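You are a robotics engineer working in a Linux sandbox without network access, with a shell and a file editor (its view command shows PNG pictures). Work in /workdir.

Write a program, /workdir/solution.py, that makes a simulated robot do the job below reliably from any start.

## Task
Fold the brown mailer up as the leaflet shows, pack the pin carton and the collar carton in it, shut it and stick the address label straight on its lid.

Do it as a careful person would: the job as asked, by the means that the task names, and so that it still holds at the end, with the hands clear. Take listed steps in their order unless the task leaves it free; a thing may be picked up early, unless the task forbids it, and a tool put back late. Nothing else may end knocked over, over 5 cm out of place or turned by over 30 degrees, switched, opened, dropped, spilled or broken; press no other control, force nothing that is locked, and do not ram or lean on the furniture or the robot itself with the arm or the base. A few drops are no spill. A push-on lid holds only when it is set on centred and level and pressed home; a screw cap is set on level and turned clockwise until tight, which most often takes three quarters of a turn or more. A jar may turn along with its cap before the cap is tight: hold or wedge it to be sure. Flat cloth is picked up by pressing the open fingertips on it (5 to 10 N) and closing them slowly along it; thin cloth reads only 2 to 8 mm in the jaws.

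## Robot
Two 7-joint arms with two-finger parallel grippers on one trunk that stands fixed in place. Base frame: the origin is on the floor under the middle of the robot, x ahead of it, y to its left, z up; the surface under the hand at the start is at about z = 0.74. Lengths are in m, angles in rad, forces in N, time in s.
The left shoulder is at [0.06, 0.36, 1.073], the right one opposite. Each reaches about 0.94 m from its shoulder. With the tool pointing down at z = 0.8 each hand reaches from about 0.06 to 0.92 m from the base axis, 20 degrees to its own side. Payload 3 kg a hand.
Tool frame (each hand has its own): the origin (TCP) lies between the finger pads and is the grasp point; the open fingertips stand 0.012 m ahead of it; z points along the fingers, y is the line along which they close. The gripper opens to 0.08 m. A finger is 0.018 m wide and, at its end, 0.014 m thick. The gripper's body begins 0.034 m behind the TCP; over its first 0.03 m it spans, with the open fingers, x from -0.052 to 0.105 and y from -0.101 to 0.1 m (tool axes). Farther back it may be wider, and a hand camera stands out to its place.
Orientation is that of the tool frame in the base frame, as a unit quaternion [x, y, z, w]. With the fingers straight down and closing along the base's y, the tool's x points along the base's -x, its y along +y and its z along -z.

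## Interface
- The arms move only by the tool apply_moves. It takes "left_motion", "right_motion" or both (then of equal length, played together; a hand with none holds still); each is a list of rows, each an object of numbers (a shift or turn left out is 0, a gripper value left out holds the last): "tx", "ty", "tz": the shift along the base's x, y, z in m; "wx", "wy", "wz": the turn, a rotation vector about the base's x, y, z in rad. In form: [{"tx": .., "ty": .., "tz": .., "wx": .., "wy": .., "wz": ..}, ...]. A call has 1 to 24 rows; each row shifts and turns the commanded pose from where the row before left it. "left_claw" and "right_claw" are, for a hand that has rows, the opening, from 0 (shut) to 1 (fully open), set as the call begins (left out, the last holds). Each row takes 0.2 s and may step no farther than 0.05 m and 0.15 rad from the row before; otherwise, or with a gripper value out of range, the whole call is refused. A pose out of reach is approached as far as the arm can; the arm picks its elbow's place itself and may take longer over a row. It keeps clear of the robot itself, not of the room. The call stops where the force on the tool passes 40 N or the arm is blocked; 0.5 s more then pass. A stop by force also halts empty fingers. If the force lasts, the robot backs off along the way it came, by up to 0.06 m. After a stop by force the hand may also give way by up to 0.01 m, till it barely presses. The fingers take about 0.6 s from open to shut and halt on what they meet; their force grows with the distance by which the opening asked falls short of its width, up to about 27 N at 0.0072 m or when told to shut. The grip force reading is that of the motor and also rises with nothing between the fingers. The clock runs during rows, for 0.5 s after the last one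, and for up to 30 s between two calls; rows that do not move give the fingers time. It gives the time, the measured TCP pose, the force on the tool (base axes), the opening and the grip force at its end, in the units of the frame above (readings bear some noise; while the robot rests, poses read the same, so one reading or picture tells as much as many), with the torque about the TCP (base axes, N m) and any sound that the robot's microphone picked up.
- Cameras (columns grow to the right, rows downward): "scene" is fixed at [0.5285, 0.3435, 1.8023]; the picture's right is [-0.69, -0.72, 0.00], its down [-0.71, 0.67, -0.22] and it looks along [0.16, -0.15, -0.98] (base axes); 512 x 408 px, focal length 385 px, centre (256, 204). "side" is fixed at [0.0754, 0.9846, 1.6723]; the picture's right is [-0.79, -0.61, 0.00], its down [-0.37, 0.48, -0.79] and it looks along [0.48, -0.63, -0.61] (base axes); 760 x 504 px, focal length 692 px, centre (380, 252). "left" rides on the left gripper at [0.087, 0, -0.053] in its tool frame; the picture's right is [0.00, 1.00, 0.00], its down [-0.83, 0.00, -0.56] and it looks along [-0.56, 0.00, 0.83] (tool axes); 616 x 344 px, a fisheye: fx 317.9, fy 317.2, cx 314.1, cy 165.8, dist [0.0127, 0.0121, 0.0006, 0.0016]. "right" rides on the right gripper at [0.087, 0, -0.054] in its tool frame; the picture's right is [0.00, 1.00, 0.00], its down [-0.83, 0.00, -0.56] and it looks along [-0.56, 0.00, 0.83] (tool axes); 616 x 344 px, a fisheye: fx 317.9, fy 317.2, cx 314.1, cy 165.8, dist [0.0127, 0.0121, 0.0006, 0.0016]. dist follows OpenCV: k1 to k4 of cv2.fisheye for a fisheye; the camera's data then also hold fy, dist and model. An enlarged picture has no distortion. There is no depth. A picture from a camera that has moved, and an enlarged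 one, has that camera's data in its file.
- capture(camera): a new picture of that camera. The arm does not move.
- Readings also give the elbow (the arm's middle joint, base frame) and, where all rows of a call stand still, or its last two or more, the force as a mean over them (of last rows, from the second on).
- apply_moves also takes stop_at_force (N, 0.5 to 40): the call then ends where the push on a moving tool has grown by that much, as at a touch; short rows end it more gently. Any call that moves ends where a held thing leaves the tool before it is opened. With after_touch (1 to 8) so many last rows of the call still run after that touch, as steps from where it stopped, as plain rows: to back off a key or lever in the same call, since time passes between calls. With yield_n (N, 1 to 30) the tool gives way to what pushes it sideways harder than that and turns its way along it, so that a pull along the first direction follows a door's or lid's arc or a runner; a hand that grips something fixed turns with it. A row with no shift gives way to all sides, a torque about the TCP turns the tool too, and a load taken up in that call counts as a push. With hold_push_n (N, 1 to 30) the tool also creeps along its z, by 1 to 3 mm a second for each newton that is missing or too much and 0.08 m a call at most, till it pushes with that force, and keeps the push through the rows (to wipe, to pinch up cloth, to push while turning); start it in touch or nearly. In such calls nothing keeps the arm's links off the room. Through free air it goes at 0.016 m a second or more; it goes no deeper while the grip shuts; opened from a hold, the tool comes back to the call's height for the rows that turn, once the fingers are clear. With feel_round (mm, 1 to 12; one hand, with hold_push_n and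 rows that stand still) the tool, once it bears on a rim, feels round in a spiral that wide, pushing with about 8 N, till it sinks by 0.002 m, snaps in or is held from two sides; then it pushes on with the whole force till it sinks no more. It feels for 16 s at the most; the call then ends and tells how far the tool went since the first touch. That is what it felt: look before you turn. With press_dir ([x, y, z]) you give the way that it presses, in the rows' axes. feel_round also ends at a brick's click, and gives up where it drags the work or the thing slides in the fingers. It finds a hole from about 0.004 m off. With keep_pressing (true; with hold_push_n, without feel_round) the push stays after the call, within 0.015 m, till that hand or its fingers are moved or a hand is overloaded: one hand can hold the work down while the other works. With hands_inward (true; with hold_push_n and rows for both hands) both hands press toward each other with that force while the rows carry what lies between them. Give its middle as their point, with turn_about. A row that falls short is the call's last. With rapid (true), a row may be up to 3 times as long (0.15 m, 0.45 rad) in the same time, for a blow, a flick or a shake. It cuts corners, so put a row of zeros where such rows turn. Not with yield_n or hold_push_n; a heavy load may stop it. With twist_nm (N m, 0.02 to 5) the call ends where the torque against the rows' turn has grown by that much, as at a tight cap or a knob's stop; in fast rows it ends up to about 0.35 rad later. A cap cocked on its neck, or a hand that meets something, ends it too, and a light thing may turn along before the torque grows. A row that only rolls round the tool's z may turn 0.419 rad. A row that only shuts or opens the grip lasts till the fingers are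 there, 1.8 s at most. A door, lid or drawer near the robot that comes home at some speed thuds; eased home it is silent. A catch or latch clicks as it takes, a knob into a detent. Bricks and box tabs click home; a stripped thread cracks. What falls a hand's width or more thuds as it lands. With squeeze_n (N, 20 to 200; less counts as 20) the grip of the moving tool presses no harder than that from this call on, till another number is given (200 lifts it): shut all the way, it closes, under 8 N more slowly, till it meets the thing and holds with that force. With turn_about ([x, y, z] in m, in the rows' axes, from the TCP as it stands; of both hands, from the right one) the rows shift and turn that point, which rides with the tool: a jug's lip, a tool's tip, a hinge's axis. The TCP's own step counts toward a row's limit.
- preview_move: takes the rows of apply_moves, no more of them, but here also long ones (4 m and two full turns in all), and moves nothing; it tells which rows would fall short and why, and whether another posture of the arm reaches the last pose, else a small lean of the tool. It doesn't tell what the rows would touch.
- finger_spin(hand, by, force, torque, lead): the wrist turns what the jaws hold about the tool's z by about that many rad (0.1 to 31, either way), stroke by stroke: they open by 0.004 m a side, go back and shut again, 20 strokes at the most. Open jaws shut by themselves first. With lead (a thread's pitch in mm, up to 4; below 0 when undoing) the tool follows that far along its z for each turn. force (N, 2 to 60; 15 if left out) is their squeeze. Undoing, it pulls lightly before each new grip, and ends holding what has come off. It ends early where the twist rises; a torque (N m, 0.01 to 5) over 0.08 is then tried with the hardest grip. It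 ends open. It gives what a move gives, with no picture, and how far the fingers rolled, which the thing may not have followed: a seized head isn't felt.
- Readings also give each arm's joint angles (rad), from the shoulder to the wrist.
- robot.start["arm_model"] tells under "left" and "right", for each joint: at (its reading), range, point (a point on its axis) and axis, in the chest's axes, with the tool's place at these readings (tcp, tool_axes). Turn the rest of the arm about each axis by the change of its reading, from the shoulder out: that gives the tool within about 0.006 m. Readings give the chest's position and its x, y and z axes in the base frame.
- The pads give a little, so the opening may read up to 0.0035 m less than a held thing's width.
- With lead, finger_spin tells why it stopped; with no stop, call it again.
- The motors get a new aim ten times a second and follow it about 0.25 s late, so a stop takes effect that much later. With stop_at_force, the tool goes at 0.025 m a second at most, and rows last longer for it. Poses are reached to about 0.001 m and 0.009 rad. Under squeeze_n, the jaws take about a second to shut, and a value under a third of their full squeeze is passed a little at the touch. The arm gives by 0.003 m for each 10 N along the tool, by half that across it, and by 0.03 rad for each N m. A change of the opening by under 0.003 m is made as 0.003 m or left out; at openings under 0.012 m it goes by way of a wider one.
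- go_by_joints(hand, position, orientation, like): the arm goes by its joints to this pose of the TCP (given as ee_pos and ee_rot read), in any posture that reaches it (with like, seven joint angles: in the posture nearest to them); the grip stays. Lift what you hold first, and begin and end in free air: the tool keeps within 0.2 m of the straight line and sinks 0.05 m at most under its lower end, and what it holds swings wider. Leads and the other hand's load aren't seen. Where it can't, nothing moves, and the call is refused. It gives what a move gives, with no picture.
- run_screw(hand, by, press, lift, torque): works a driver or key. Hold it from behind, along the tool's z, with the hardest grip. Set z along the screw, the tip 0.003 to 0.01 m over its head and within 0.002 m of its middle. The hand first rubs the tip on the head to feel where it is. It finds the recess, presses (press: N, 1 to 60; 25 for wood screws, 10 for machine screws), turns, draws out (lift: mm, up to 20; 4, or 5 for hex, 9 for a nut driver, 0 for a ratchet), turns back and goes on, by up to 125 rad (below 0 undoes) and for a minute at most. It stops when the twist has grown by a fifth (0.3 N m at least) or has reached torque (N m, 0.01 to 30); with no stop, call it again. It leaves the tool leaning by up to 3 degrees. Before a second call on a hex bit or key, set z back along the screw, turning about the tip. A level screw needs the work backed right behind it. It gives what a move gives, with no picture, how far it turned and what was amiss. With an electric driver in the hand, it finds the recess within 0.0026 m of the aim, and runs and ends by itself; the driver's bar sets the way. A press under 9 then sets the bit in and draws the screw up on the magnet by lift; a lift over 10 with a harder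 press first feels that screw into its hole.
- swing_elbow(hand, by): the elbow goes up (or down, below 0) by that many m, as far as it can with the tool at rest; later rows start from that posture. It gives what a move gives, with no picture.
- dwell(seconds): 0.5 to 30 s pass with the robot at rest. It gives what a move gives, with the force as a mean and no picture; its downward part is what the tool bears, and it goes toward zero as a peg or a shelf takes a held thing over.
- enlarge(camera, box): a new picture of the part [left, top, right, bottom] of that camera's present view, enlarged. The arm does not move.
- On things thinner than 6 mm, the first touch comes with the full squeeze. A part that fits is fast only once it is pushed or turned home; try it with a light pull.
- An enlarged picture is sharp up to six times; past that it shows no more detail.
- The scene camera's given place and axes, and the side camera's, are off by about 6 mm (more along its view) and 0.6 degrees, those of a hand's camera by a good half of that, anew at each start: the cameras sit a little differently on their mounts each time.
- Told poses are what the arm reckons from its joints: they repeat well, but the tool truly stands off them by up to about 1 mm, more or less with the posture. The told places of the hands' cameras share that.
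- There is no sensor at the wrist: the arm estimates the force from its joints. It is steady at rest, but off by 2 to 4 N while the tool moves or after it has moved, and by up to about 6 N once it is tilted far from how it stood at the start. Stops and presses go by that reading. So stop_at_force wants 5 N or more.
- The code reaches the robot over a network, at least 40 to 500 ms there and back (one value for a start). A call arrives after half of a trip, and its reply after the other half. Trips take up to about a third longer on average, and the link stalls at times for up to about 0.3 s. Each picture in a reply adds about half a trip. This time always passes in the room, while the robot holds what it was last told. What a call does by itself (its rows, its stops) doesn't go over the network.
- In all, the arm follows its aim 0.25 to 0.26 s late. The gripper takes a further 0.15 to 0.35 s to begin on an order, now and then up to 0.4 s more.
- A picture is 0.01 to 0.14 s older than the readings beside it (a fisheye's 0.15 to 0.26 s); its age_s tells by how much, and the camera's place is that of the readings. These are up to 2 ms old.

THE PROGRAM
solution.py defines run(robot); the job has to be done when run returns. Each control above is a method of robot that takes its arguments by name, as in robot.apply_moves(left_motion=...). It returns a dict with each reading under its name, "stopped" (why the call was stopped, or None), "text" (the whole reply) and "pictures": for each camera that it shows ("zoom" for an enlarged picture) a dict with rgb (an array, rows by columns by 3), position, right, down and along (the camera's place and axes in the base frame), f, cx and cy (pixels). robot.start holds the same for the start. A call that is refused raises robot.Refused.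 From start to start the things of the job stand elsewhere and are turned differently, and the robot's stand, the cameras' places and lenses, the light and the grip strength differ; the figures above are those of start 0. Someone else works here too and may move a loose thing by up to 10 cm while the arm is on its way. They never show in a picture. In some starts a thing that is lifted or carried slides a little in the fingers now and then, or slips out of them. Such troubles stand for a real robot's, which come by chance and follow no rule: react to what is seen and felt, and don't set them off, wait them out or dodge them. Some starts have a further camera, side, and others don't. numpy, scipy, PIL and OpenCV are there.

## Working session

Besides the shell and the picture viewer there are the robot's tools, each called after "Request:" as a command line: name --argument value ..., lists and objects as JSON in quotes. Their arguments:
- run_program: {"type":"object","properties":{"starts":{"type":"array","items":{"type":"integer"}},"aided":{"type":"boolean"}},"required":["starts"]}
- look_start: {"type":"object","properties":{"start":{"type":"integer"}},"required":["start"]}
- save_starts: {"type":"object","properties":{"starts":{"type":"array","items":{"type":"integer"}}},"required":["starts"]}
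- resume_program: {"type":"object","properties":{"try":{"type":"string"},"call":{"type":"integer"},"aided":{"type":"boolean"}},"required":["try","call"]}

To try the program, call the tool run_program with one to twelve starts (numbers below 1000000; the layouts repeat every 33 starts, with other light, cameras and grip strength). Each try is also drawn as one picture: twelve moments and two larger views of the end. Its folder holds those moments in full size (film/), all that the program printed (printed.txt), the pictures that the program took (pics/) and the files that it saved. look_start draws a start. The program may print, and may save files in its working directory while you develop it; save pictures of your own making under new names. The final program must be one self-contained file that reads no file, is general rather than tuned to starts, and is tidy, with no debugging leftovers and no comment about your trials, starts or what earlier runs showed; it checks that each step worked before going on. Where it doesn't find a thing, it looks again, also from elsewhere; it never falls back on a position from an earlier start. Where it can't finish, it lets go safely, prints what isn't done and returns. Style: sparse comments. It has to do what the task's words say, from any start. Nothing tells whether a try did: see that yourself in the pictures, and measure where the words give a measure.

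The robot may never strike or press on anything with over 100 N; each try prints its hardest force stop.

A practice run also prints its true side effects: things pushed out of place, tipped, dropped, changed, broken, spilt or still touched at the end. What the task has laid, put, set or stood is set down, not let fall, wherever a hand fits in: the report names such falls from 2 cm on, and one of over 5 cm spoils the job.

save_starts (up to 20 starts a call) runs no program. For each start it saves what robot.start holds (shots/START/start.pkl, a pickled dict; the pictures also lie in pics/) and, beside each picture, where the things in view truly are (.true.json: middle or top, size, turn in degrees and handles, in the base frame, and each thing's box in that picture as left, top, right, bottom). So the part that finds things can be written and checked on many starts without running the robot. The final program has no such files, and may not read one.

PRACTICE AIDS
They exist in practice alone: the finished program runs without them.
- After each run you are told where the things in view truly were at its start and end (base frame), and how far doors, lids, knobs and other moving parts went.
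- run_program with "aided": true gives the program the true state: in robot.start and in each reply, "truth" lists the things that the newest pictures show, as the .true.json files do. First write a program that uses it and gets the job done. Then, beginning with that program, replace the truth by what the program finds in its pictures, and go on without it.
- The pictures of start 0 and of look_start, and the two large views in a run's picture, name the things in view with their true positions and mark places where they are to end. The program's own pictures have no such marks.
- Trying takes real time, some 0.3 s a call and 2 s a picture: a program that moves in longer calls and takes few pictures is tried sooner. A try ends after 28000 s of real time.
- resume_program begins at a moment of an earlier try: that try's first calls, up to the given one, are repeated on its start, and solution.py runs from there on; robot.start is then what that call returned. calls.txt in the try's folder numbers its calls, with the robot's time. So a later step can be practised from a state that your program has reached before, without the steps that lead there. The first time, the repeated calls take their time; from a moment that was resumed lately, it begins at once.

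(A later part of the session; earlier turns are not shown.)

```bash
cd /workdir && sed -n 1,330p src/e_steps.py
```

```text
SIDE_HAND = {1: "right", -1: "left"}
CAGE_REACH = 785
GRIP_AHEAD = 12

# Inner corners of the blank: x, y and the way out of them. Two opposite ones hold it on all sides.
NOOK_PAIRS = [((s * 133, 53.5, s, 1), (-s * 133, -53.5, -s, -1)) for s in (1, -1)] + [
    ((s * 72.7, 209, s, 1), (-s * 133, -53.5, -s, -1)) for s in (1, -1)]


def in_nook(nook, place, camera, gap):
    """Where the shut fingers stand in a nook of the blank."""
    x, y, out_x, out_y = nook
    along, across = abs(cos(camera - place[2])), abs(sin(camera - place[2]))
    return frame_at(place).point([x + out_x * (9 * along + 14 * across + gap),
                                  y + out_y * (9 * across + 14 * along + gap), 0])


def off_line(points, a, b):
    """How far each point is from the stretch between a and b."""
    t = np.clip(((points - a) * (b - a)).sum(1) / ((b - a) ** 2).sum(1), 0, 1)
    return np.linalg.norm(points - a - t[:, None] * (b - a), axis=1)


def best_cage(arms, table, way, failed):
    """(merit, each hand's nook, bearing and lean, the part of the way) for the hold that takes the blank farthest."""
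    def merit(spare):
        spare = np.minimum.accumulate(spare)
        count = int((spare > 0).sum())
        return count + min(spare[count - 1], 50) / 10 * min(count / 12, 1), count

    def hold(shoulder, nook):
        options, inward = [], way[:, 2] + math.degrees(math.atan2(-nook[3], -nook[2]))
        for camera, lean in itertools.product(range(90, 271, 30), (0, 20)):
            tips = np.array([in_nook(nook, place, camera, 4)[:2] for place in way])
            wrists = tips + 3.2 * lean * np.array([cos(camera), sin(camera)])
            spare = np.minimum(CAGE_REACH - np.linalg.norm(wrists - shoulder, axis=1),
                               table.clearance(HAND_RIM + lean, np.c_[tips, np.full(len(tips), camera)]))
            if lean:  # only over the card, which would else ride up the fingers
                spare *= abs(wrap(camera - inward)) < 65
            options.append((merit(spare)[0] - abs(camera - 180) / 50 - lean / 13, (nook, camera, lean), tips, wrists, spare))
        return max(options, key=lambda option: option[0])[1:]

    best, shoulders = (0, None, way[:1]), [1000 * arms.chains[hand].points[0][:2] for hand in HANDS]
    for nooks in NOOK_PAIRS + [pair[::-1] for pair in NOOK_PAIRS]:
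        holds, tips, (left, right), spares = zip(*map(hold, shoulders, nooks))
        apart = np.minimum(off_line(left, shoulders[1], right), off_line(right, shoulders[0], left)) - 185
        value, count = merit(np.min([*spares, apart, (left - right)[:, 1] / 4], 0))
        overhang = table.edge + 10 - min(tip[0, 0] for tip in tips)
        value = (value - min(count / 3, 4) * (overhang > 0)) / 4 ** failed.count(nooks)
        if count > 1 and overhang < 70 and value > best[0]:
            best = value, dict(zip(HANDS, holds)), way[:count]
    return best


def next_slide(arms, table, blank, goal, failed):
    """The holds and the way of the next slide: towards the goal or, where the arms can't go on, a step aside."""
    def onward(start):
        way = table.route(FLAT_BLANK, 42, start, goal)
        merit, holds, part = best_cage(arms, table, way, failed)
        return merit + 20 * (len(part) == len(way)), holds, part

    options = [onward(blank)]
    if options[0][0] < 5:
        for bearing in range(0, 360, 45):
            way = place_of(blank) + np.outer(np.arange(0, 80, 12), [cos(bearing), sin(bearing), 0])
            _, holds, part = best_cage(arms, table, way, failed)
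            end = frame_at(part[-1])
            if holds and table.clearance(rim(FLAT_BLANK), part[-1]) > 0 and end.point([0, 42, 0])[0] > table.edge + 75:
                options.append((onward(end)[0] - 3, holds, part))
    _, holds, way = max(options, key=lambda option: option[0])
    if holds is None:
        raise Failed("the hands find no hold on the blank")
    return holds, way


def slide_blank(arms, holds, way, edge, unmoved):
    def pose(hand, place, gap, z):
        nook, camera, lean = holds[hand]
        x, y, _ = in_nook(nook, place, camera, gap)
        return WORLD.pose([x + 9 * cos(camera), y + 9 * sin(camera), z], hand_rot(camera, lean), TIP_BEHIND)

    for hand in HANDS:
        arms.ready(hand, [pose(hand, way[0], 6, TABLE_Z + 80)] + [pose(hand, p, 2, TABLE_Z) for p in way[::4]])
        arms.go(hand, pose(hand, way[0], 6, TABLE_Z + 80), jaws=0, rest=1)
    unmoved()
    level = {}
    for hand in sorted(HANDS, key=lambda hand: -arms.at(hand)[0]):
        if not arms.move({hand: pose(hand, way[0], 6, TABLE_Z + 8)}, speed=25, rest=1, stop_at_force=12):
            raise Mishap(f"the {hand} hand met something")
        if level and arms.at(hand)[0] < edge + 10:
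            level[hand] = level[OTHER[hand]] + 0.2
        else:
            arms.touch_down(hand, 14, TABLE_Z)
            level[hand] = arms.at(hand, TIP_BEHIND)[2] + 1.3
        arms.go(hand, pose(hand, way[0], 6, level[hand]))
    unmoved()
    arms.move({hand: pose(hand, way[0], 1.5, level[hand]) for hand in HANDS}, speed=20)
    if arms.move({hand: [pose(hand, place, 1.5, level[hand]) for place in way] for hand in HANDS},
                 speed=25, stop_at_force=10):
        arms.move({hand: pose(hand, way[-1], 5, level[hand] + 1) for hand in HANDS}, speed=20)
    arms.move({hand: arms.shifted(hand, [0, 0, 100]) for hand in HANDS}, speed=100)


def hold_down(arms, hand, pose_at, force, opening, unmoved):
    """Presses the blank to the table; pose_at(z) is the hand's pose at that height."""
    arms.ready(hand, [pose_at(130), pose_at(3)])
    arms.go(hand, pose_at(130), jaws=opening, rest=1)
    unmoved()
    arms.go(hand, pose_at(9), rest=1)
    arms.touch_down(hand, 12, TABLE_Z + 3)
    unmoved()
    arms.press(hand, force)


def lift_edge(arms, hand, hinge, end, height, pose_at, top=42):
    """Raises a flat panel by friction on its cut edge, which lies at this height, then gets the fingertips under it.

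    pose_at(out, z, lean) is the pose with the fingertips' edge that far out from the box's middle.
    """
    def on_arc(beyond, a):
        r = end - hinge + beyond
        return pose_at(hinge + r * cos(a), level + r * sin(a), 0)

    def under(a, lean, depth, overlap):
        r = end - hinge - overlap
        return pose_at(hinge + r * cos(a) - depth * sin(lean), 1.5 + r * sin(a) - depth * cos(lean), lean)

    if height > 37:
        arms.go(hand, [pose_at(end + 45, 100, 30), pose_at(end + 30, 28, 30)], speed=100)
        return
    arms.go(hand, pose_at(end + 6, 7, 0), speed=100, rest=1)
    arms.touch_down(hand, 13, TABLE_Z)
    level = arms.at(hand)[2] - TABLE_Z + 0.3
    arms.go(hand, [on_arc(3, 0), on_arc(-6.5, 0)], speed=10, rest=1)
    dbg_force(arms, hand)
    arms.go(hand, [on_arc(-6.5, a) for a in np.linspace(7, top, 6)], speed=15, rest=3)
    dbg_force(arms, hand, f"edge {level:.1f}")
    arms.go(hand, [on_arc(19, top), pose_at(end + 9, 25, 15), under(12, 12, 7, -7)], speed=50)
    arms.go(hand, [under(12, 12, 7, 4.5), under(20, 25, 9, 4.5), under(30, 30, 12, 3.5), under(38, 30, 15, 2.5)],
            speed=20)


def overfold(arms, hand, behind, first, peak):
    """Card springs back, so a wall is pushed far past upright and held there."""
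    arms.go(hand, [behind(a) for a in range(first, 141, 10)], speed=40)
    arms.go(hand, [behind(a) for a in np.linspace(144, peak, 4)], speed=15)
    arms.wait(4)
    arms.go(hand, [behind(a) for a in range(150, 69, -10)], speed=40)


def fold_front(arms, box, unmoved):
    def pose_at(out, z, lean):
        return box.pose([0, -out, z], hand_rot(-90, lean), TIP_AHEAD)

    def behind(a):
        lean = np.interp(a, [30, 60, 90, 150], [30, 45, 50, 37])
        return pose_at(HALF_Y + 50 * cos(a) + 1.5 * sin(a), 1.5 + 50 * sin(a) - 1.5 * cos(a), lean)

    hold_down(arms, "left", lambda z: box.pose([0, 32, z], hand_rot(90, 33), TIP_BEHIND), 24, 60, unmoved)
    arms.ready("right", [pose_at(125, 100, 0), pose_at(125, 0, 0), behind(40), behind(90), behind(156)])
    arms.go("right", pose_at(125, 100, 0), jaws=48)
    lift_edge(arms, "right", HALF_Y, FRONT_Y, box.height("front"), pose_at)
    overfold(arms, "right", behind, 40, 156)
    arms.go("right", [pose_at(100, 60, 40), pose_at(110, 130, 0)])
    arms.rise("left", 100)


def fold_back(arms, box, unmoved):
    """The tuck and the lid are lifted first; the fingers then pass under them to the back wall."""
    def pose_at(out, z, lean):
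        return box.pose([0, out, z], hand_rot(90, lean), TIP_AHEAD)

    def behind(a):
        lean = np.interp(a, [90, 150], [50, 35])
        return pose_at(HALF_Y + 52 * cos(a) + 1.5 * sin(a), 1.5 + 52 * sin(a) - 1.5 * cos(a), lean)

    swing = [pose_at(HALF_Y + r * cos(a), r * sin(a), lean)
             for a, r, lean in ((14, 194, 35), (30, 186, 40), (45, 187, 45), (58, 192, 45), (70, 198, 45), (82, 203, 45))]
    round_under = [pose_at(*p) for p in ((150, 185, 45), (215, 160, 45), (250, 110, 45), (240, 35, 42), (185, 34, 42),
                                         (120, 38, 44), (95, 44, 46), (72, 50, 49))]
    hold_down(arms, "right", lambda z: box.pose([-156, 0, z], hand_rot(180, 30), TIP_BEHIND), 30, 70, unmoved)
    arms.ready("left", [pose_at(280, 100, 0), pose_at(280, 0, 0)] + swing + round_under + [behind(156)])
    arms.go("left", pose_at(280, 100, 0) if box.height("tuck") < 37 else pose_at(340, 130, 0), jaws=40)
    lift_edge(arms, "left", TUCK_Y, END_Y, box.height("tuck"), pose_at, 52)
    arms.go("left", swing, speed=60)
    arms.wait(3)
    arms.go("left", round_under, speed=60)
    overfold(arms, "left", behind, 80, 153)
    arms.go("left", [pose_at(170, 70, 45), pose_at(200, 150, 0)])
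    arms.rise("right", 100)


def wall_pinch(box, s, z, lean, ahead=0):
    return box.pose([s * 52, -HALF_Y - 1 - ahead, z], hand_rot(90 - 90 * s, lean))


def pinch_wall(arms, hand, way_in, pose, thickness, unmoved, then=()):
    arms.ready(hand, [*way_in, pose, *then])
    arms.go(hand, way_in, speed=120, jaws=38, rest=1)
    if not arms.move({hand: pose}, speed=25, rest=1, stop_at_force=9):
        raise Mishap("the fingers met the wall's top")
    unmoved()
    if not thickness - 3 < arms.pinch(hand) < thickness + 4:
        raise Mishap("the fingers missed the wall")


def hold_front(arms, box, s, unmoved, lean=35, then=()):
    """Takes the front wall from its end on side s. The hand comes from the front, under the overhanging tuck."""
    way_in = [wall_pinch(box, s, z, lean, ahead) for z, ahead in ((130, 35), (84, 35), (82, 0))]
    pinch_wall(arms, SIDE_HAND[s], way_in, wall_pinch(box, s, 48, lean), 4, unmoved, then)


def leave_wall(arms, box, hand, away=((0, 0, 34), (0, -35, 42))):
    arms.open(hand, 34)
    arms.go(hand, [arms.shifted(hand, box.rot.apply(step)) for step in away], speed=120)


def drag_box(arms, box, way, unmoved):
    path = [wall_pinch(frame_at(place), -1, 48.5, 0) for place in way]
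    hold_front(arms, box, -1, unmoved, 0, path[::4])
    arms.go("left", path, speed=60, spin=25, rest=2)
    leave_wall(arms, frame_at(way[-1]), "left")


def start_back_ear(arms, box, s):
    """Pushes the back ear out from under the lid's wing, where an upright hand can't get at it."""
    def pose(out, y, z=28):
        return box.pose([s * out, y, z], hand_rot(90 - 90 * s, 40, 90 - 105 * s), TIP_AHEAD)

    hand = SIDE_HAND[s]
    arms.ready(hand, [pose(190, 36, 130), pose(114, 36), pose(104, -6)])
    arms.go(hand, pose(190, 36, 130), jaws=80)
    arms.go(hand, [pose(150, 36), pose(114, 36)], speed=80)
    arms.go(hand, pose(114, 20), speed=30)
    arms.go(hand, [pose(112, 8), pose(104, -8), pose(98, -12)], speed=30, jaws=40)
    arms.wait(3)
    arms.go(hand, [pose(112, 5), pose(150, 5), pose(190, 0, 130)], speed=80)


def fold_ear(arms, box, s, end):
    """end is 1 for the back ear and -1 for the front ear."""
    def behind(a):
        lean = np.interp(a, [25, 60, 90], [28, 22, 16]) if end > 0 else 0
        off = 1.5 + 7 * abs(sin(a)) + 9 * abs(cos(a))
        tip = [s * (EAR_X + 37 * cos(a) + off * sin(a)), end * (HALF_Y + 1 - 37 * sin(a) + off * cos(a)), 28 + 4 * end]
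        return box.pose(tip, hand_rot(-90, lean), (0, s * 47, 12))

    def beside(a, out, y, z):
        p, q = behind(a)
        return p + box.rot.apply([s * out, y, z]), q

    hand = SIDE_HAND[s]
    first, peak = (25, 155) if end > 0 else (-35, 147)
    arms.ready(hand, [beside(first, 30, -20, 100)] + [behind(a) for a in (first, 60, 100, peak)])
    arms.go(hand, beside(first, 30, -20, 100), jaws=80)
    arms.go(hand, [beside(first, 25 * (end > 0), 0, 0), behind(first)], speed=80)
    arms.go(hand, [behind(a) for a in np.linspace(first, peak, 14)], speed=40)
    arms.wait(4)
    arms.go(hand, [behind(a) for a in range(peak - 15, 59, -15)], speed=50)
    arms.go(hand, beside(60, 30, -20 * (end > 0), 110))


def fold_ears(arms, box, s, unmoved):
    hold_front(arms, box, -s, unmoved)
    start_back_ear(arms, box, s)
    fold_ear(arms, box, s, 1)
    fold_ear(arms, box, s, -1)
    leave_wall(arms, box, SIDE_HAND[-s])


def raise_side(arms, box, s, unmoved):
    def pose_at(out, z, lean):
        return box.pose([s * out, -60, z], hand_rot(90 - 90 * s, lean), TIP_AHEAD)

    def behind(a):
        return pose_at(HALF_X + 116 * cos(a), 1.5 + 116 * sin(a), np.interp(a, [20, 50], [33, 45]))

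    hand, holder = SIDE_HAND[s], SIDE_HAND[-s]
    hold_front(arms, box, -s, unmoved)
    if box.folds.get(("outer", s), 90) < 8:  # raised in vain before: an ear that stands out blocks the wall
        for end in (1, -1):
            fold_ear(arms, box, s, end)
    arms.press(holder, 20)
    arms.ready(hand, [pose_at(230, 100, 0), pose_at(230, 5, 0), pose_at(205, 25, 30), behind(60), behind(105)])
    arms.go(hand, pose_at(230, 100, 0), jaws=64)
    lift_edge(arms, hand, INNER_X - 2, END_X, box.height(("inner", s)), pose_at)
    arms.go(hand, [behind(a) for a in np.linspace(20, 104, 9)], speed=60)
    arms.wait(3)
    arms.go(hand, [behind(a) for a in (90, 75, 60, 45)] + [pose_at(215, 110, 40)], speed=70)
    leave_wall(arms, box, holder)


def square_back(arms, box, s):
    """Draws the back wall upright by the tuck, so that its ear lies fully inside the side wall."""
    def pose(y, z):
        return box.pose([s * 50, y, z], hand_rot(90 - 90 * s, 22))

    hand = SIDE_HAND[s]
    arms.ready(hand, [pose(68, 250), pose(-8, 195)])
    arms.go(hand, [pose(68, 250), pose(68, 195)], jaws=80, speed=100)
    arms.go(hand, pose(-8, 195), speed=60, rest=3)
    arms.go(hand, pose(45, 195), speed=25)
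    arms.go(hand, pose(45, 260))


def astride(box, s, inner, z, opening):
    """The jaws across side wall s, with the inner pad this far from the box's middle."""
    return box.pose([s * (inner + opening / 2), -8, z], hand_rot(-90))


def roll_side(arms, box, s, lean_back, unmoved):
    """Rolls the upright side over the ears and down into the box."""
    def behind(a):
        return astride(box, s, 85 - 36 * sin(a) + np.interp(a, [70, 90], [15.5, 0]), 68 + 36 * cos(a), 80)

    hand, holder = SIDE_HAND[s], SIDE_HAND[-s]
    hold_front(arms, box, -s, unmoved)
    arms.press(holder, 20)
    if lean_back:
        square_back(arms, box, s)
    arms.ready(hand, [astride(box, s, 200, 200, 80), behind(90), astride(box, s, 80, 24, 10)])
    arms.go(hand, [astride(box, s, 200, 200, 80), astride(box, s, 200, 95, 80)], jaws=80)
    arms.go(hand, [astride(box, s, 150, 104, 80), behind(0)], speed=50)
    arms.go(hand, [behind(a) for a in range(15, 91, 15)], speed=30)
    leave_wall(arms, box, holder, [(-s * 80, 0, 100)])
    for inner, z, opening in ((50, 66, 52), (52, 45, 52), (56, 30, 40), (68, 24, 24)):
        arms.go(hand, astride(box, s, inner, z, opening), speed=25, jaws=opening)
    seat_tab(arms, box, s)
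```

```bash
cd /workdir && sed -n 331,627p src/e_steps.py
```

```text
def seat_tab(arms, box, s):
    """Squeezes the two layers together and pushes the inner one down until its tab clicks into the slot."""
    hand, clicks = SIDE_HAND[s], arms.clicks
    arms.go(hand, astride(box, s, 72, 26, 19), speed=25, jaws=19, rest=1)
    for _ in range(4):
        arms.go(hand, astride(box, s, 77.8, 26, 14), speed=20, jaws=14, rest=3, squeeze_n=200)
        arms.go(hand, astride(box, s, 80, 26, 10), speed=20, jaws=0, rest=7)
        for _ in range(4):
            if arms.width(hand) > 11.5:
                arms.wait(2)
        arms.pinch(hand)
        for z in (17, 12, 8, 4):
            arms.move({hand: astride(box, s, 80, z, 10)}, speed=10, rest=2)
            if arms.clicks > clicks or arms.force(hand)[2] > 30:
                break
        if arms.clicks > clicks:
            break
    arms.go(hand, astride(box, s, 65, 14, 40), speed=20, jaws=40, rest=2)
    arms.go(hand, astride(box, s, 65, 130, 40))


def fold_wing(arms, box, s, unmoved):
    def radius(a):
        return np.interp(a, [90, 150], [36, 30])

    def behind(a, opening, r=None):
        r = r or radius(a)
        y = HALF_Y + 1 - r * sin(a) + 1.5 * cos(a) + np.interp(a, [70, 110], [14, 0]) + opening / 2
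        return box.pose([s * (WING_X + r * cos(a) + 5.5 * sin(a)), y, 112], hand_rot(90 - 90 * s, 65))

    hand, holder = SIDE_HAND[s], SIDE_HAND[-s]
    *way_in, pose = [box.pose([-s * 84.8, y, z], hand_rot(-90, 32)) for y, z in ((-65, 115), (-35, 73), (-27, 51))]
    pinch_wall(arms, holder, way_in, pose, 9, unmoved)
    arms.press(holder, 15)
    p, q = behind(-15, 70, 100)
    over = p + [0, 0, 60], q
    arms.ready(hand, [over, behind(-15, 70), behind(90, 70), behind(160, 20)])
    arms.go(hand, over, jaws=70)
    arms.go(hand, behind(-25, 70), speed=100)
    arms.go(hand, [behind(a, 70) for a in range(-10, 111, 15)], speed=40)
    for a in (125, 140, 150, 160):
        opening = radius(a) * sin(a) + (13 if a < 145 else 5)
        arms.go(hand, behind(a, opening), speed=30, jaws=opening, rest=2)
    arms.wait(4)
    arms.go(hand, behind(130, 45), speed=30, jaws=45)
    arms.go(hand, [behind(a, 70) for a in (110, 85, 70)], speed=50, jaws=70)
    arms.go(hand, arms.shifted(hand, box.rot.apply([s * 80, 0, 60])))
    leave_wall(arms, box, holder, [(0, -8, 24), (0, -38, 64)])


def ridge(lid):
    """(y, z) of the crease between the lid and the tuck."""
    return np.array([HALF_Y + 0.5 - (TUCK_Y - LID_Y) * sin(lid), HEIGHT + (TUCK_Y - LID_Y) * cos(lid)])


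def over_lid(box, y, z):
    return box.pose([0, y, z], hand_rot(180))


def fold_tuck(arms, box, unmoved):
    """The palm bears on the tuck's edge, so the lid stays upright."""
    def palm_on_edge(tuck, above=0):
        lid = np.interp(tuck, [17, 85], [0, 5])
        y, z = ridge(lid) + (END_Y - TUCK_Y - 2) * np.array([-sin(lid + tuck), cos(lid + tuck)])
        return over_lid(box, y + 26, z + 1.5 * sin(lid + tuck) - 46 + above)

    arms.ready("left", [palm_on_edge(17, 70), palm_on_edge(85)])
    arms.go("left", palm_on_edge(17, 70), jaws=80, rest=1)
    unmoved()
    arms.go("left", palm_on_edge(17, 10), speed=100, rest=1)
    arms.go("left", [palm_on_edge(a) for a in np.linspace(17, 85, 12)], speed=25)
    arms.wait(4)
    arms.go("left", [palm_on_edge(a) for a in (70, 55, 40)], speed=50)
    arms.rise("left", 60)


def shut_lid(arms, box, unmoved):
    """The fingers straddle the ridge: one swings the lid down, the other keeps the tuck bent past the front wall."""
    def roof(lid, opening):
        front = 66 - lid
        depth = (opening - 1.5 / cos(front) - 1.5 / cos(lid)) / (sin(front) / cos(front) + sin(lid) / cos(lid))
        y, z = ridge(lid)
        return y + (depth * sin(lid) + 1.5) / cos(lid) - opening / 2, z - depth

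    # Each stage: the lid's angle at its end, the opening and the way.
    stages = [(15, 60, [ridge(0) + [3, -7]]), (15, 42, [ridge(0) + [-6, -7]])]
    stages += [(high, opening, [roof(a, opening) for a in np.linspace(low, high, 6)])
               for low, high, opening in ((3, 30, 38), (34, 42, 44), (45, 50, 52), (53, 74, 60))]
    stages += [(80, 60, [(-30, 76)]), (80, 44, [(-36, 72)]), (180, 32, [(-42, 68)]), (180, 32, [(-42, 58)])]
    stages = [stage for stage in stages if stage[0] > box.folds.get("lid", 0)]
    _, opening, ((y, z), *_) = stages[0]
    arms.ready("left", [over_lid(box, y, z + 67), over_lid(box, *roof(30, 38)), over_lid(box, -42, 58)])
    arms.go("left", over_lid(box, y, z + 67), jaws=opening, rest=2)
    unmoved()
    for angle, opening, way in stages:
        arms.go("left", [over_lid(box, *p) for p in way], speed=30 if angle < 80 else 15, rest=int(len(way) == 1),
                jaws=opening)
    arms.wait(5)
    height = arms.at("left")[2] - TABLE_Z
    note(f"lid at {height:.1f} {arms.force('left')}")
    arms.go("left", over_lid(box, -42, 90), speed=20)
    if height > HEIGHT + 2.5:
        raise Mishap("the lid isn't down")


def carton_grip(carton, z, lean=0, along=GRIP_AHEAD):
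    """The jaws across the carton, with the camera over its +x end."""
    return carton.pose([along, 0, z], hand_rot(0, lean))


def hold_on(arms, carton):
    """The carton's frame, turned to suit the left hand, and the least lean with which that hand reaches it."""
    for lean in (0, 14, -14, 26, -26, 32, -38):
        for yaw in sorted((carton.yaw, carton.yaw + 180), key=lambda yaw: -cos(yaw - 130)):
            frame = Frame(*carton.origin, 105 + wrap(yaw - 105))
            if arms.reaches("left", [carton_grip(frame, 90, lean, 30), carton_grip(frame, 10, lean)]):
                return frame, lean
    raise Failed("a carton is out of reach")


def carry_path(start, goal, lean):
    count = 2 + int(abs(goal.yaw - start.yaw) / 30)
    return [carton_grip(frame_at(place), 42, lean) for place in np.linspace(place_of(start), place_of(goal), count)]


def take_carton(arms, name, carton, goal, look):
    """Pinches the carton's top half. Gives the way, low over the table, to the goal, and the hand's lean."""
    carton, lean = hold_on(arms, carton)
    over = carton_grip(carton, 90, lean, 30)
    arms.ready("left", [over, carton_grip(carton, 10, lean)] + carry_path(carton, goal, lean))
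    arms.go("left", over, jaws=80, rest=2)
    seen = spot_carton(look(), name, carton)
    if seen is None or np.linalg.norm(seen.origin - carton.origin) > 30:
        raise Mishap(f"the {name} isn't where it was")
    carton = Frame(*seen.origin, carton.yaw + wrap(2 * (seen.yaw - carton.yaw)) / 2)
    arms.go("left", carton_grip(carton, 40, lean), speed=100, jaws=CARTONS[name][1] + 18, rest=1)
    if not arms.move({"left": carton_grip(carton, 10, lean)}, speed=25, rest=1, stop_at_force=9):
        raise Mishap(f"the fingers met the {name}'s top")
    if abs(arms.pinch("left") - CARTONS[name][1]) > 5:
        raise Mishap(f"the fingers missed the {name}")
    arms.laden.add("left")
    return carry_path(carton, goal, lean), lean


def let_carton_go(arms, name):
    if abs(arms.width("left") - CARTONS[name][1]) > 5:
        raise Mishap(f"the {name} slipped out")
    arms.open("left", CARTONS[name][1] + 10)
    arms.rise("left", 60)


def set_down(arms, name, way, spot, lean):
    arms.go("left", way, speed=120)
    arms.move({"left": carton_grip(spot, 10, lean)}, speed=25, rest=1, stop_at_force=9)
    let_carton_go(arms, name)


def park_carton(arms, name, carton, spot, look):
    way, lean = take_carton(arms, name, carton, spot, look)
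    set_down(arms, name, way, spot, lean)


def pack_carton(arms, name, carton, box, x, look):
    """The carton goes in across the box, as deep as the palm lets it, and back, out of the tuck's way."""
    def pose(x, y, z):
        return box.pose([x, y - GRIP_AHEAD, z], hand_rot(-90, 3))

    beside = Frame(*box.point([-230, -8, 0]), 180 + wrap(box.yaw + 90))
    way, lean = take_carton(arms, name, carton, beside, look)
    if not lean:
        before, pinched = look(), arms.pose("left")
        over = [way[-1], pose(-200, -8, 42), pose(-200, -8, 92), pose(x, -5, 92)]
        arms.go("left", way + over, speed=120, rest=2)
        if not has_slid(before, look(), pinched):
            arms.go("left", [pose(x, 1, 85), pose(x, 1, 76)], speed=50)
            arms.move({"left": [pose(x, 1, 30), pose(x, 4, 22)]}, speed=25, rest=1, stop_at_force=9)
            if arms.at("left")[2] < TABLE_Z + 34:
                let_carton_go(arms, name)
                arms.go("left", pose(x, -33, 110))
                return
        way = [pose(x, 0, 92)] + over[::-1]
    set_down(arms, name, way, beside, lean)
    raise Mishap(f"the {name} isn't held straight")


def label_pitch(skew):
    return 30 + max(abs(skew) / 7, abs(skew) / 3 - 7)


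def label_depth(skew):
    """How far the fingertips stay from the label's middle, where its glue begins."""
    return 24 + 9 * abs(sin(skew))


def label_path(frame, skew, flip, steps):
    """Poses of the hand lying down, jaws over and under the label; a step is (y, back along the fingers, z)."""
    q = rot("x", -label_pitch(skew)) * rot("z", skew) * hand_rot(180 * flip, 90, -90)
    return [frame.pose([back * sin(skew), y - label_depth(skew) - back * cos(skew), z], q) for y, back, z in steps]


def taking_path(label, skew, flip):
    return label_path(label, skew, flip, ((0, 22, 130), (0, 24, 15), (0, 22, 2), (0, 0, 1), (3, 0, 22), (-6, 0, 70),
                                          (-10, 0, 130)))


def laying_path(lid, skew, flip, slope=None):
    """The label hangs from the fingers at this slope, so its far end lands first."""
    length, slope = label_depth(skew) + LABEL[1] / 2, slope or label_pitch(skew) + 4
    y, z = length * (1 - cos(slope)), length * sin(slope)
    return label_path(lid, skew, flip, ((-16, 0, 180), (y, 0, z + 10), (y, 0, z), (6.5, 0, 24), (3.5, 0, 15),
                                        (8, 0, 24), (8, 22, 28), (8, 47, 36), (8, 70, 70)))


def on_lid(box, x=0, y=0, yaw=0):
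    return Frame(*box.point([LABEL_X + x, y, 63]), box.yaw + yaw)


def dab(box, y, z, lean=0, x=0):
    return on_lid(box).pose([x, y, z + 0.7 + 0.045 * y], hand_rot(90, lean), TIP_BEHIND if lean else TIP)


def holding_path(arms, box, hand):
    """The way in for the hand that holds the label's far end down."""
    return [dab(box, 50, 60, 25, -150 * arms.chains[hand].outward), dab(box, 50, 40, 25), dab(box, 33, 5, 25)]


def label_grip(arms, label, box, tried):
    """(hand, skew, flip): a hold, as straight as may be, with which one arm can both take the label and lay it."""
    hands = [OTHER[hand] for hand in HANDS if arms.reaches(hand, holding_path(arms, box, hand))]
    best, grip = -1, None
    for skew, hand, flip in itertools.product((0, 15, -15, 30, -30, 42, -42, 52, -52), hands, (0, 1)):
        cost = abs(skew) / 400 + 0.1 * sum(earlier[:2] == (hand, skew) for earlier in tried)
        if best < 0.3 - cost:
            take = arms.chains[hand].postures(taking_path(label, skew, flip), True)
            lay = take and arms.chains[hand].postures(laying_path(on_lid(box), skew, flip), True)
            if lay:
                swing = np.abs(take[0][1] - lay[0][1]).max() > 2.5
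                merit = min(take[0][0], lay[0][0], 0.3) - cost - 0.12 * swing
                if merit > best:
                    best, grip = merit, (hand, skew, flip)
    if grip is None:
        raise Failed("the arms find no hold on the label")
    return grip


def take_label(arms, label, hand, skew, flip, look):
    path, side = taking_path(label, skew, flip), arms.chains[OTHER[hand]].outward
    watching = [WORLD.pose([*(label.origin[:2] + [-60, 330 * side]), 1048], hand_rot(90 * side, 15))]
    for arm in HANDS[::-1]:
        arms.ready(arm, path if arm == hand else watching, level=arm == hand)
    arms.go(hand, path[1:3], speed=100, jaws=30, rest=2)
    seen = look(OTHER[hand])
    note(f"label again {seen and place_of(seen) - place_of(label)}")
    if seen is not None and np.linalg.norm(seen.origin - label.origin) > 8:
        raise Mishap("the label isn't where it was")
    arms.go(hand, path[3], speed=40, rest=1)
    arms.pinch(hand)
    arms.laden.add(hand)
    arms.go(hand, path[4:], speed=25)


def carry_label(arms, box, hand, skew, flip):
    side = arms.chains[hand].outward
    watching = [box.pose([200 * side, 60, 308], hand_rot(90 - 90 * side))]
    for arm in HANDS:
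        arms.ready(arm, laying_path(on_lid(box), skew, flip) if arm == hand else watching, level=arm == hand)


def lay_label(arms, box, hand, skew, flip, in_hand):
    """One hand lays the label's far end on the lid and lets go while the other holds that end down."""
    arms.go(hand, laying_path(on_lid(box), skew, flip)[:2], speed=100, rest=3)
    off = in_hand(Frame(*arms.at(hand), box.yaw), label_depth(skew), label_pitch(skew))
    if off is None:
        raise Failed("the label isn't in the fingers")
    path, holder = laying_path(on_lid(box, *-off[:3]), skew, flip, off[3]), OTHER[hand]
    way_in = holding_path(arms, box, holder)
    arms.ready(holder, way_in)
    arms.go(holder, way_in[0], jaws=16)
    arms.go(hand, path[1:5], speed=15, rest=2)
    arms.go(holder, way_in, speed=100)
    arms.move({holder: dab(box, 33, -6, 25)}, speed=6, stop_at_force=6)
    arms.press(holder, 10)
    arms.laden.discard(hand)
    arms.go(hand, path[5], speed=20, jaws=16, rest=2)
    arms.go(hand, path[6:], speed=20)
    arms.rise(holder, 20)
    arms.go(holder, way_in[1::-1], speed=100)


def press_label(arms, box, hand):
    arms.ready(hand, [dab(box, 29, 0), dab(box, -30, 0)])
    for y in (29, 14, -1, -16, -30):
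        arms.go(hand, [dab(box, y, 15), dab(box, y, 4)], speed=80, jaws=16)
        arms.move({hand: dab(box, y, -5)}, speed=8, rest=3)
        arms.go(hand, dab(box, y, 15), speed=60)
```

```bash
cd /workdir && cat src/f_job.py src/dbg.py
```

```text
PARKED = {"left": WORLD.pose([380, 600, 1048], hand_rot(135)), "right": WORLD.pose([380, -540, 1048], hand_rot(225))}
TRIES = 4


def both(name, angle):
    return {(name, s): angle for s in (1, -1)}


class Job:
    def __init__(self, robot):
        self.arms = Arms(robot)
        self.eyes = Eyes(robot)
        self.box = self.misfit = self.table = self.places = None
        self.folds, self.cartons = {}, {}

    def park(self):
        for hand in self.arms.latest_first():
            self.arms.ready(hand, [PARKED[hand]])

    def let_go(self):
        for hand in self.arms.latest_first():
            self.arms.withdraw(hand)

    def tries(self, what, step):
        """Repeats a step until it tells that its work is done."""
        for _ in range(TRIES):
            try:
                if step():
                    return
            except Mishap as mishap:
                note(f"{what}: {mishap}")
                self.let_go()
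        raise Failed(f"couldn't {what}")

    def find(self, what, spot, hands):
        """Looks with the scene camera, then with the hands' cameras from one place after another."""
        found = spot(self.eyes.view("scene"))
        if found is None:
            self.park()
            found = spot(self.eyes.view("scene"))
        for hand in hands:
            side = self.arms.chains[hand].outward
            for x, y, camera in ((430, 500, 180), (430, 250, 180), (400, 30, 180), (620, 450, 110), (620, 150, 110)):
                if found is None:
                    self.arms.ready(hand, [WORLD.pose([x, side * y, 1048], hand_rot(side * camera))])
                    found = spot(self.eyes.view(hand))
                    if found is not None or y == 150:
                        self.park()
        if found is None:
            raise Failed(f"can't find {what}")
        return found

    def watch(self, middle, back=110, aside=300, camera=110, lean=15):
        """Views of this point from the scene camera and from a hand high up on either side."""
        for hand in self.arms.latest_first():
            side = self.arms.chains[hand].outward
            x, y = np.clip(middle[0] - back, 330, 620), middle[1] + side * aside
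            self.arms.ready(hand, [WORLD.pose([x, y, 1048], hand_rot(side * camera, lean))])
        self.arms.wait(0.5)
        return self.views(middle)

    def views(self, middle):
        return [self.eyes.close_up(middle, 300)] + [self.eyes.view(hand) for hand in HANDS]

    def find_mailer(self, folds):
        def spot(view):
            score, *place = spot_mailer(view, folds)
            return frame_at(place) if score > 0.6 else None

        return self.find("the mailer", spot, HANDS)

    def look(self, *others, back=110):
        """Measures the mailer, which has one of these sets of folds, most likely the first, or those that it had."""
        states = (*others, self.folds)
        for _ in range(3):
            views = self.watch(self.box.point([0, 30, 30]), back)
            results = [(*measure_mailer(views, folds, self.box), folds) for folds in states]
            box, misfit, folds = min(results, key=lambda result: result[1] + 60 * (result[2] != states[0]))
            dbg_look(self, results)
            if misfit < 2500:
                self.box, self.misfit, self.folds = box, misfit, folds
                return
            self.box = self.find_mailer(self.folds)
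        raise Failed("the mailer doesn't look as it should")

    def unmoved(self):
        views = [self.eyes.close_up(self.box.point([0, 30, 30]), 300)]
        views += [self.eyes.view(hand) for hand in HANDS if self.arms.pose(hand)[0][2] > TRAVEL_Z - 40]
        misfits = [view.misfit(self.box.pieces) for view in views]
        note(f"   unmoved {np.round(misfits)}", 1 if max(misfits) > 200 else 2)
        if max(misfits) > 600 + 3 * self.misfit:
            raise Mishap("the mailer has moved")

    def find_carton(self, name):
        return self.find(f"the {name}", lambda view: spot_carton(view, name), ["left"])

    def left_view(self):
        return self.eyes.view("left")

    def find_label(self):
        return self.find("the label", spot_label, ["right"])

    def survey(self):
        def step():
            self.park()
            views.append(self.eyes.view("scene"))
            blank = self.find_mailer({})
            middle = blank.point([0, 50, 0])
            near = self.watch(middle) + self.watch(middle, 170, 170, 180, 0)
            self.box = self.eyes.calibrate(near, blank)
            views.extend(near)
            return self.box is not None

        views = []
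        self.tries("measure the blank", step)
        self.park()
        self.arms.wait(0.5)
        views += [self.eyes.view(hand) for hand in HANDS]
        self.cartons = {name: self.find_carton(name) for name in CARTONS}
        loose = mailer_pieces(self.box, {}) + [carton_pieces(*carton)[0] for carton in self.cartons.items()]
        self.table = Table(views, loose, feeder_pieces(self.find_label()))
        edge = self.table.edge
        self.places = (self.table.work_place(FIRST_ROOM, 0, edge + np.array([178, 170, 190]), 60),
                       self.table.work_place(SECOND_ROOM, -90, max(560, edge + 85) + np.array([0, -15, 15, -30]), 0))
        dbg_survey(self)

    def clear_away(self):
        """Sets the cartons aside, beyond the room that the folding takes."""
        way = self.table.route(FLAT_BLANK, 42, self.box, self.places[0])
        limit = 60 + max(placed(rim(FLAT_BLANK), way).imag.max(), self.places[0].origin[1] + 430,
                         self.places[1].origin[1] + 345)

        def step(name):
            self.cartons[name] = carton = self.find_carton(name)
            if carton.origin[1] > limit and hold_on(self.arms, carton)[1] == 0:
                return True
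            others = [frame for other, frame in self.cartons.items() if other != name]
            park_carton(self.arms, name, carton, self.table.free_spot(limit + 15, others), self.left_view)
            self.park()
            return False

        for name in sorted(CARTONS, key=lambda name: -self.cartons[name].origin[1]):
            self.tries(f"set the {name} aside", lambda: step(name))

    def is_at(self, place, within, turned):
        return (np.linalg.norm(self.box.origin - place.origin) < within
                and abs(wrap(self.box.yaw - place.yaw)) < turned)

    def bring_blank(self):
        failed = []
        for _ in range(9):
            self.look()
            if self.is_at(self.places[0], 15, 6):
                return
            holds, way = next_slide(self.arms, self.table, self.box, self.places[0], failed)
            note(f"slide {holds} {way[0]} {way[-1]}")
            try:
                slide_blank(self.arms, holds, way, self.table.edge, self.unmoved)
            except Mishap as mishap:
                note(f"slide: {mishap}")
                failed.append(tuple(nook for nook, _, _ in holds.values()))
                self.let_go()
            self.box = self.find_mailer({})
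        raise Failed("couldn't slide the blank into reach")

    def bring_box(self, place):
        def step():
            if not self.is_at(place, 25, 8):
                way = self.table.route(mailer_pieces(WORLD, self.folds), 0, self.box, place)
                try:
                    drag_box(self.arms, self.box, way, self.unmoved)
                    self.box = place
                except Mishap as mishap:
                    note(f"drag: {mishap}")
                    self.let_go()
                    self.box = self.find_mailer(self.folds)
                self.look()
            return self.is_at(place, 25, 8)

        self.tries("draw the box into reach", step)

    def fold(self, what, change, step, *how, halfway=(), back=110, clicks=0, by_touch=False):
        """Repeats a step until the mailer is seen with this change and, with by_touch, the step has run through."""
        states = [{**self.folds, **folds} for folds in (change, *halfway)]
        clicks += self.arms.clicks
        for _ in range(TRIES):
            felt = True
            try:
                step(self.arms, self.box, *how, self.unmoved)
            except Mishap as mishap:
                note(f"{what}: {mishap}")
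                felt = not by_touch
                self.let_go()
            note(what)
            self.look(*states, back=back)
            if felt and self.folds == states[0] and self.arms.clicks >= clicks:
                return
        raise Failed(f"couldn't {what}")

    def fold_up(self):
        self.bring_blank()
        self.fold("raise the front wall", {"front": 88, **both("front ear", -18)}, fold_front,
                  halfway=[{"front": a} for a in (18, 38, 58, 72)])
        self.fold("raise the back wall", {"back": 81, "tuck": 18, **both("back ear", -10)}, fold_back,
                  halfway=[{"back": a, "tuck": 18} for a in (0, 20, 40, 60)])
        self.bring_box(self.places[1])
        for s in (1, -1):
            front, back = {("front ear", s): 88}, {("back ear", s): 87}
            self.fold("turn the ears in", {**front, **back, "back": 76}, fold_ears, s, halfway=(front, back), back=0)
        for s in (1, -1):
            self.bring_box(self.places[1])
            self.fold("raise a side wall", {("outer", s): 49, ("inner", s): 12}, raise_side, s,
                      halfway=[{("outer", s): a, ("inner", s): 12} for a in (0, 15, 30)])
            self.fold("roll a side wall in", {("outer", s): 90, ("top", s): 91, ("inner", s): 88, "back": 89},
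                      roll_side, s, s == 1, halfway=[{("outer", s): 44, ("top", s): 53, ("inner", s): 58}], clicks=1)

    def is_packed(self, name, x):
        self.arms.ready("left", [self.box.pose([0, -10, 310], hand_rot(-90))])
        self.arms.wait(0.5)
        return carton_inside(self.left_view(), name, self.box, x)

    def pack(self):
        def step(name, x):
            self.look()
            if not self.is_packed(name, x):
                self.park()
                pack_carton(self.arms, name, self.find_carton(name), self.box, x, self.left_view)
            return self.is_packed(name, x)

        self.bring_box(self.places[1])
        for name, x in zip(CARTONS, (-24, 28)):
            self.tries(f"pack the {name}", lambda: step(name, x))
        self.look()

    def shut(self):
        for s in (1, -1):
            self.fold("fold a wing in", {("wing", s): 93}, fold_wing, s)
        self.fold("fold the tuck", {"tuck": 50}, fold_tuck)
        self.fold("shut the lid", {"lid": 91.5, "tuck": 88, "back": 91}, shut_lid, by_touch=True,
                  halfway=[{"lid": 30, "tuck": 60}, {"lid": 55, "tuck": 55}, {"lid": 58, "tuck": 106}])

    def take_label(self):
        """Gives the hold that a hand has on the label."""
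        def step():
            self.park()
            rough = self.find_label()
            over = WORLD.pose([*(rough.origin[:2] - [30, 0]), 930], hand_rot(180))
            self.arms.ready("right", [over])
            self.arms.go("right", over, jaws=80, rest=2)
            label = spot_label(self.eyes.view("right"), rough)
            if label is None:
                raise Mishap("the label isn't where it was")
            grips.append(label_grip(self.arms, label, self.box, grips))
            note(f"label {place_of(label).round(1)} err {terr('address label', label)} grip {grips[-1]}")
            take_label(self.arms, label, *grips[-1], lambda camera: spot_label(self.eyes.view(camera), label))
            return True

        grips = []
        self.tries("take the label", step)
        return grips[-1]

    def label(self):
        def views(radius):
            return [self.eyes.close_up(self.box.point([0, 0, 70]), radius), self.eyes.view(OTHER[grip[0]])]

        grip = self.take_label()
        carry_label(self.arms, self.box, *grip)
        box, misfit = measure_mailer(views(300), self.folds, self.box)
        note(f"glance {place_of(box) - place_of(self.box)} {misfit}")
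        if misfit < 600 and not self.is_at(box, 4, 3):
            self.box = box
        lay_label(self.arms, self.box, *grip, lambda *hold: label_in_hand(views(150), *hold))
        self.arms.ready(grip[0], [PARKED[grip[0]]])
        press_label(self.arms, self.box, OTHER[grip[0]])
        self.look()
        place = label_on_lid(self.views(self.box.point([0, 0, 65])), self.box)
        note(f"label on lid {place}")
        self.park()
        if place is None or abs(place[2]) > 8:
            raise Failed("the label doesn't lie straight on the lid")


def run(robot):
    job = Job(dbg_wrap(robot))
    stages = [("fold the mailer up", (job.survey, job.clear_away, job.fold_up)), ("pack the cartons", (job.pack,)),
              ("shut the mailer", (job.shut,)), ("stick the label on", (job.label,))]
    try:
        while stages:
            for step in stages[0][1]:
                step()
            del stages[0]
    except (Failed, Mishap, robot.Refused) as trouble:
        print(f"Stopped: {trouble}. Not done: {', '.join(name for name, _ in stages)}.")
        job.let_go()
    dbg_end(job)


# ---- dev only
from PIL import Image
import pickle, time, traceback
TRUTH = {}
VERB = 1
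SPY = []
np.set_printoptions(precision=1, suppress=True, linewidth=200)
class Spy:
    def __init__(s, robot):
        s._r = robot; s.start = robot.start; s.Refused = robot.Refused; s.n = 0; s.t = 0; s.pics = []; s._take(robot.start)
    def _take(s, r):
        s.t = r.get('time', s.t)
        for t in r.get('truth', []): TRUTH[t['name'].replace('brown mailer ', '')] = dict(t, n=s.n)
    def __getattr__(s, k):
        f = getattr(s._r, k)
        def g(**kw):
            try: r = f(**kw)
            except s.Refused as e:
                s.n += 1; note(f'  REFUSED {k} {kw.get("hand")} {np.round(kw.get("position", 0), 2).tolist()} {str(e)[:120]}'); raise
            s.n += 1; s._take(r)
            if k in ('capture', 'enlarge'): s.pics.append((s.n, kw['camera'], next(iter(r['pictures'].values()))))
            who = [x.name for x in traceback.extract_stack()[-6:-1] if x.name not in ('move', 'go', 'g', 'step', '<lambda>')][-1:]
            if r.get('stopped') and ('stop_at_force' not in kw or '40 N' in r['stopped']): note(f'  STOPPED {who} ' + r['stopped'][:110])
            if k in ('apply_moves', 'go_by_joints'):
                for l in r['text'].split('\n'):
                    if l.strip() and not l.startswith(('time', 'left_', 'right_', 'chest', 'left joints', 'right joints', 'stopped', 'stops so far')): note(f'  > {who} ' + l[:170], 1 if k == 'apply_moves' else 3)
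            return r
        return g
def dbg_wrap(robot):
    SPY.append(Spy(robot)); return SPY[0]
def note(text, level=1):
    if level <= VERB: print(f'[{SPY[0].n}]', text)
def tframe(name):
    t = TRUTH[name]; return Frame(t['centre'][0] * 1000, t['centre'][1] * 1000, 740, t['yaw'])
def terr(name, F, sym=360):
    if name not in TRUTH: return place_of(F).round(0)
    T = tframe(name); return np.r_[(F.origin - T.origin)[:2], wrap((F.yaw - T.yaw) * 360 / sym) * sym / 360]
def tfolds():
    ab = lambda n: ''.join(w[0] for w in n.split()) if n != 'lid' else 'lid'
    return ' '.join(f"{ab(n)}={t['now']:.0f}" for n, t in sorted(TRUTH.items()) if 'now' in t and abs(t['now']) > 2.5)
LOOKS = []
def dbg_look(job, results):
    b = min(results, key=lambda r: r[1] + 60 * (r is not results[0]))
    LOOKS.append(dict(n=SPY[0].n, pics=SPY[0].pics[-3:], near=place_of(job.box), states=[r[2] for r in results], truth={k: dict(v) for k, v in TRUTH.items()}, mounts=job.eyes.mounts.copy(), result=(place_of(b[0]), b[0].pieces, b[2])))
    note(f"  look t={SPY[0].t:.0f} at {place_of(b[0]).round(0)} err {terr('brown mailer', b[0])} misfit {[round(min(r[1], 99999)) for r in results]} {tfolds()}")
def dbg_survey(job):
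    note(f"survey t={SPY[0].t:.0f} blank {place_of(job.box).round(0)} err {terr('brown mailer', job.box)} cartons {[terr(n, f, 180) for n, f in job.cartons.items()]} edge {job.table.edge} places {[place_of(p)[:2] for p in job.places]} room {job.table.clearance(FIRST_ROOM, place_of(job.places[0])):.0f} {job.table.clearance(SECOND_ROOM, place_of(job.places[1])):.0f}".replace('array', ''))
    cv2.imwrite('room.png', np.clip(128 + job.table.room, 0, 255).astype(np.uint8)[::-1, ::-1])
    pickle.dump(dict(table=job.table.__dict__, box=place_of(job.box), places=[place_of(p) for p in job.places], mounts=job.eyes.mounts, cartons={n: place_of(f) for n, f in job.cartons.items()}), open('survey.pkl', 'wb'))
def dbg_end(job):
    if 'address label' in TRUTH and job.box is not None:
        job.eyes.view('scene'); M = tframe('brown mailer')
        for n in ('address label',) + tuple(CARTONS):
            if n in TRUTH: t = TRUTH[n]; note(f"end {n} {M.local(np.array(t['centre']) * 1000).round(0)} yaw {wrap(t['yaw'] - M.yaw)} tilt {t['tilt']}")
        note(tfolds())
    note(f'end t={SPY[0].t:.0f}')
    pickle.dump(LOOKS, open('looks.pkl', 'wb'))
    print('.\n' * 2 + ' ' * 3000)
def rep(A, M, tag=''):
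    R = M.rot.inv(); f = lambda v: '[' + ' '.join(f'{x:.0f}' for x in v) + ']'
    hs = [f"{h[0].upper()} e{f(R.apply(A.pose(h)[0] - A.aim[h][0]))} F{f(R.apply(A.force(h)))} w{A.width(h):.0f}" for h in HANDS]
    m = TRUTH['brown mailer']; c = M.local(np.array(m['centre']) * 1000)
    note(f"{tag} {' '.join(hs)} M {f(c)} {wrap(m['yaw'] - M.yaw):.0f} t{m['tilt']} {tfolds()}")
def snap(A, cam, name):
    p = A.robot.capture(camera=cam)['pictures'][cam]; Image.fromarray(p['rgb']).save(name + '.png'); return p
CAMS = {}
def zoom(A, cam, pt, half, name):
    if cam not in CAMS: CAMS[cam] = A.robot.capture(camera=cam)['pictures'][cam]
    p = CAMS[cam]; d = np.asarray(pt) / 1000 - p['position']; z = d @ p['along']
    u = p['cx'] + p['f'] * (d @ p['right']) / z; v = p['cy'] + p['f'] * (d @ p['down']) / z; h = half / 1000 * p['f'] / z
    H, W = p['rgb'].shape[:2]
    r = A.robot.enlarge(camera=cam, box=[int(max(0, u - h)), int(max(0, v - h * H / W)), int(min(W, u + h)), int(min(H, v + h * H / W))])
    Image.fromarray(r['pictures']['zoom']['rgb']).save(name + '.png')
def done(): print('.\n' * 2 + ' ' * 3000)
def joints(A, tag=''):
    print(tag, *[h[0].upper() + ' ' + ' '.join(f'{v:.2f}' for v in A.last[h + '_joint angles']) for h in HANDS])
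FORCES = []
def dbg_force(A, hand, tag=None):
    FORCES.append(' '.join(str(A.force(h).round().astype(int)) for h in (hand, OTHER[hand])))
    if tag: note(f'  {tag} ' + ' | '.join(FORCES)); FORCES.clear()
```

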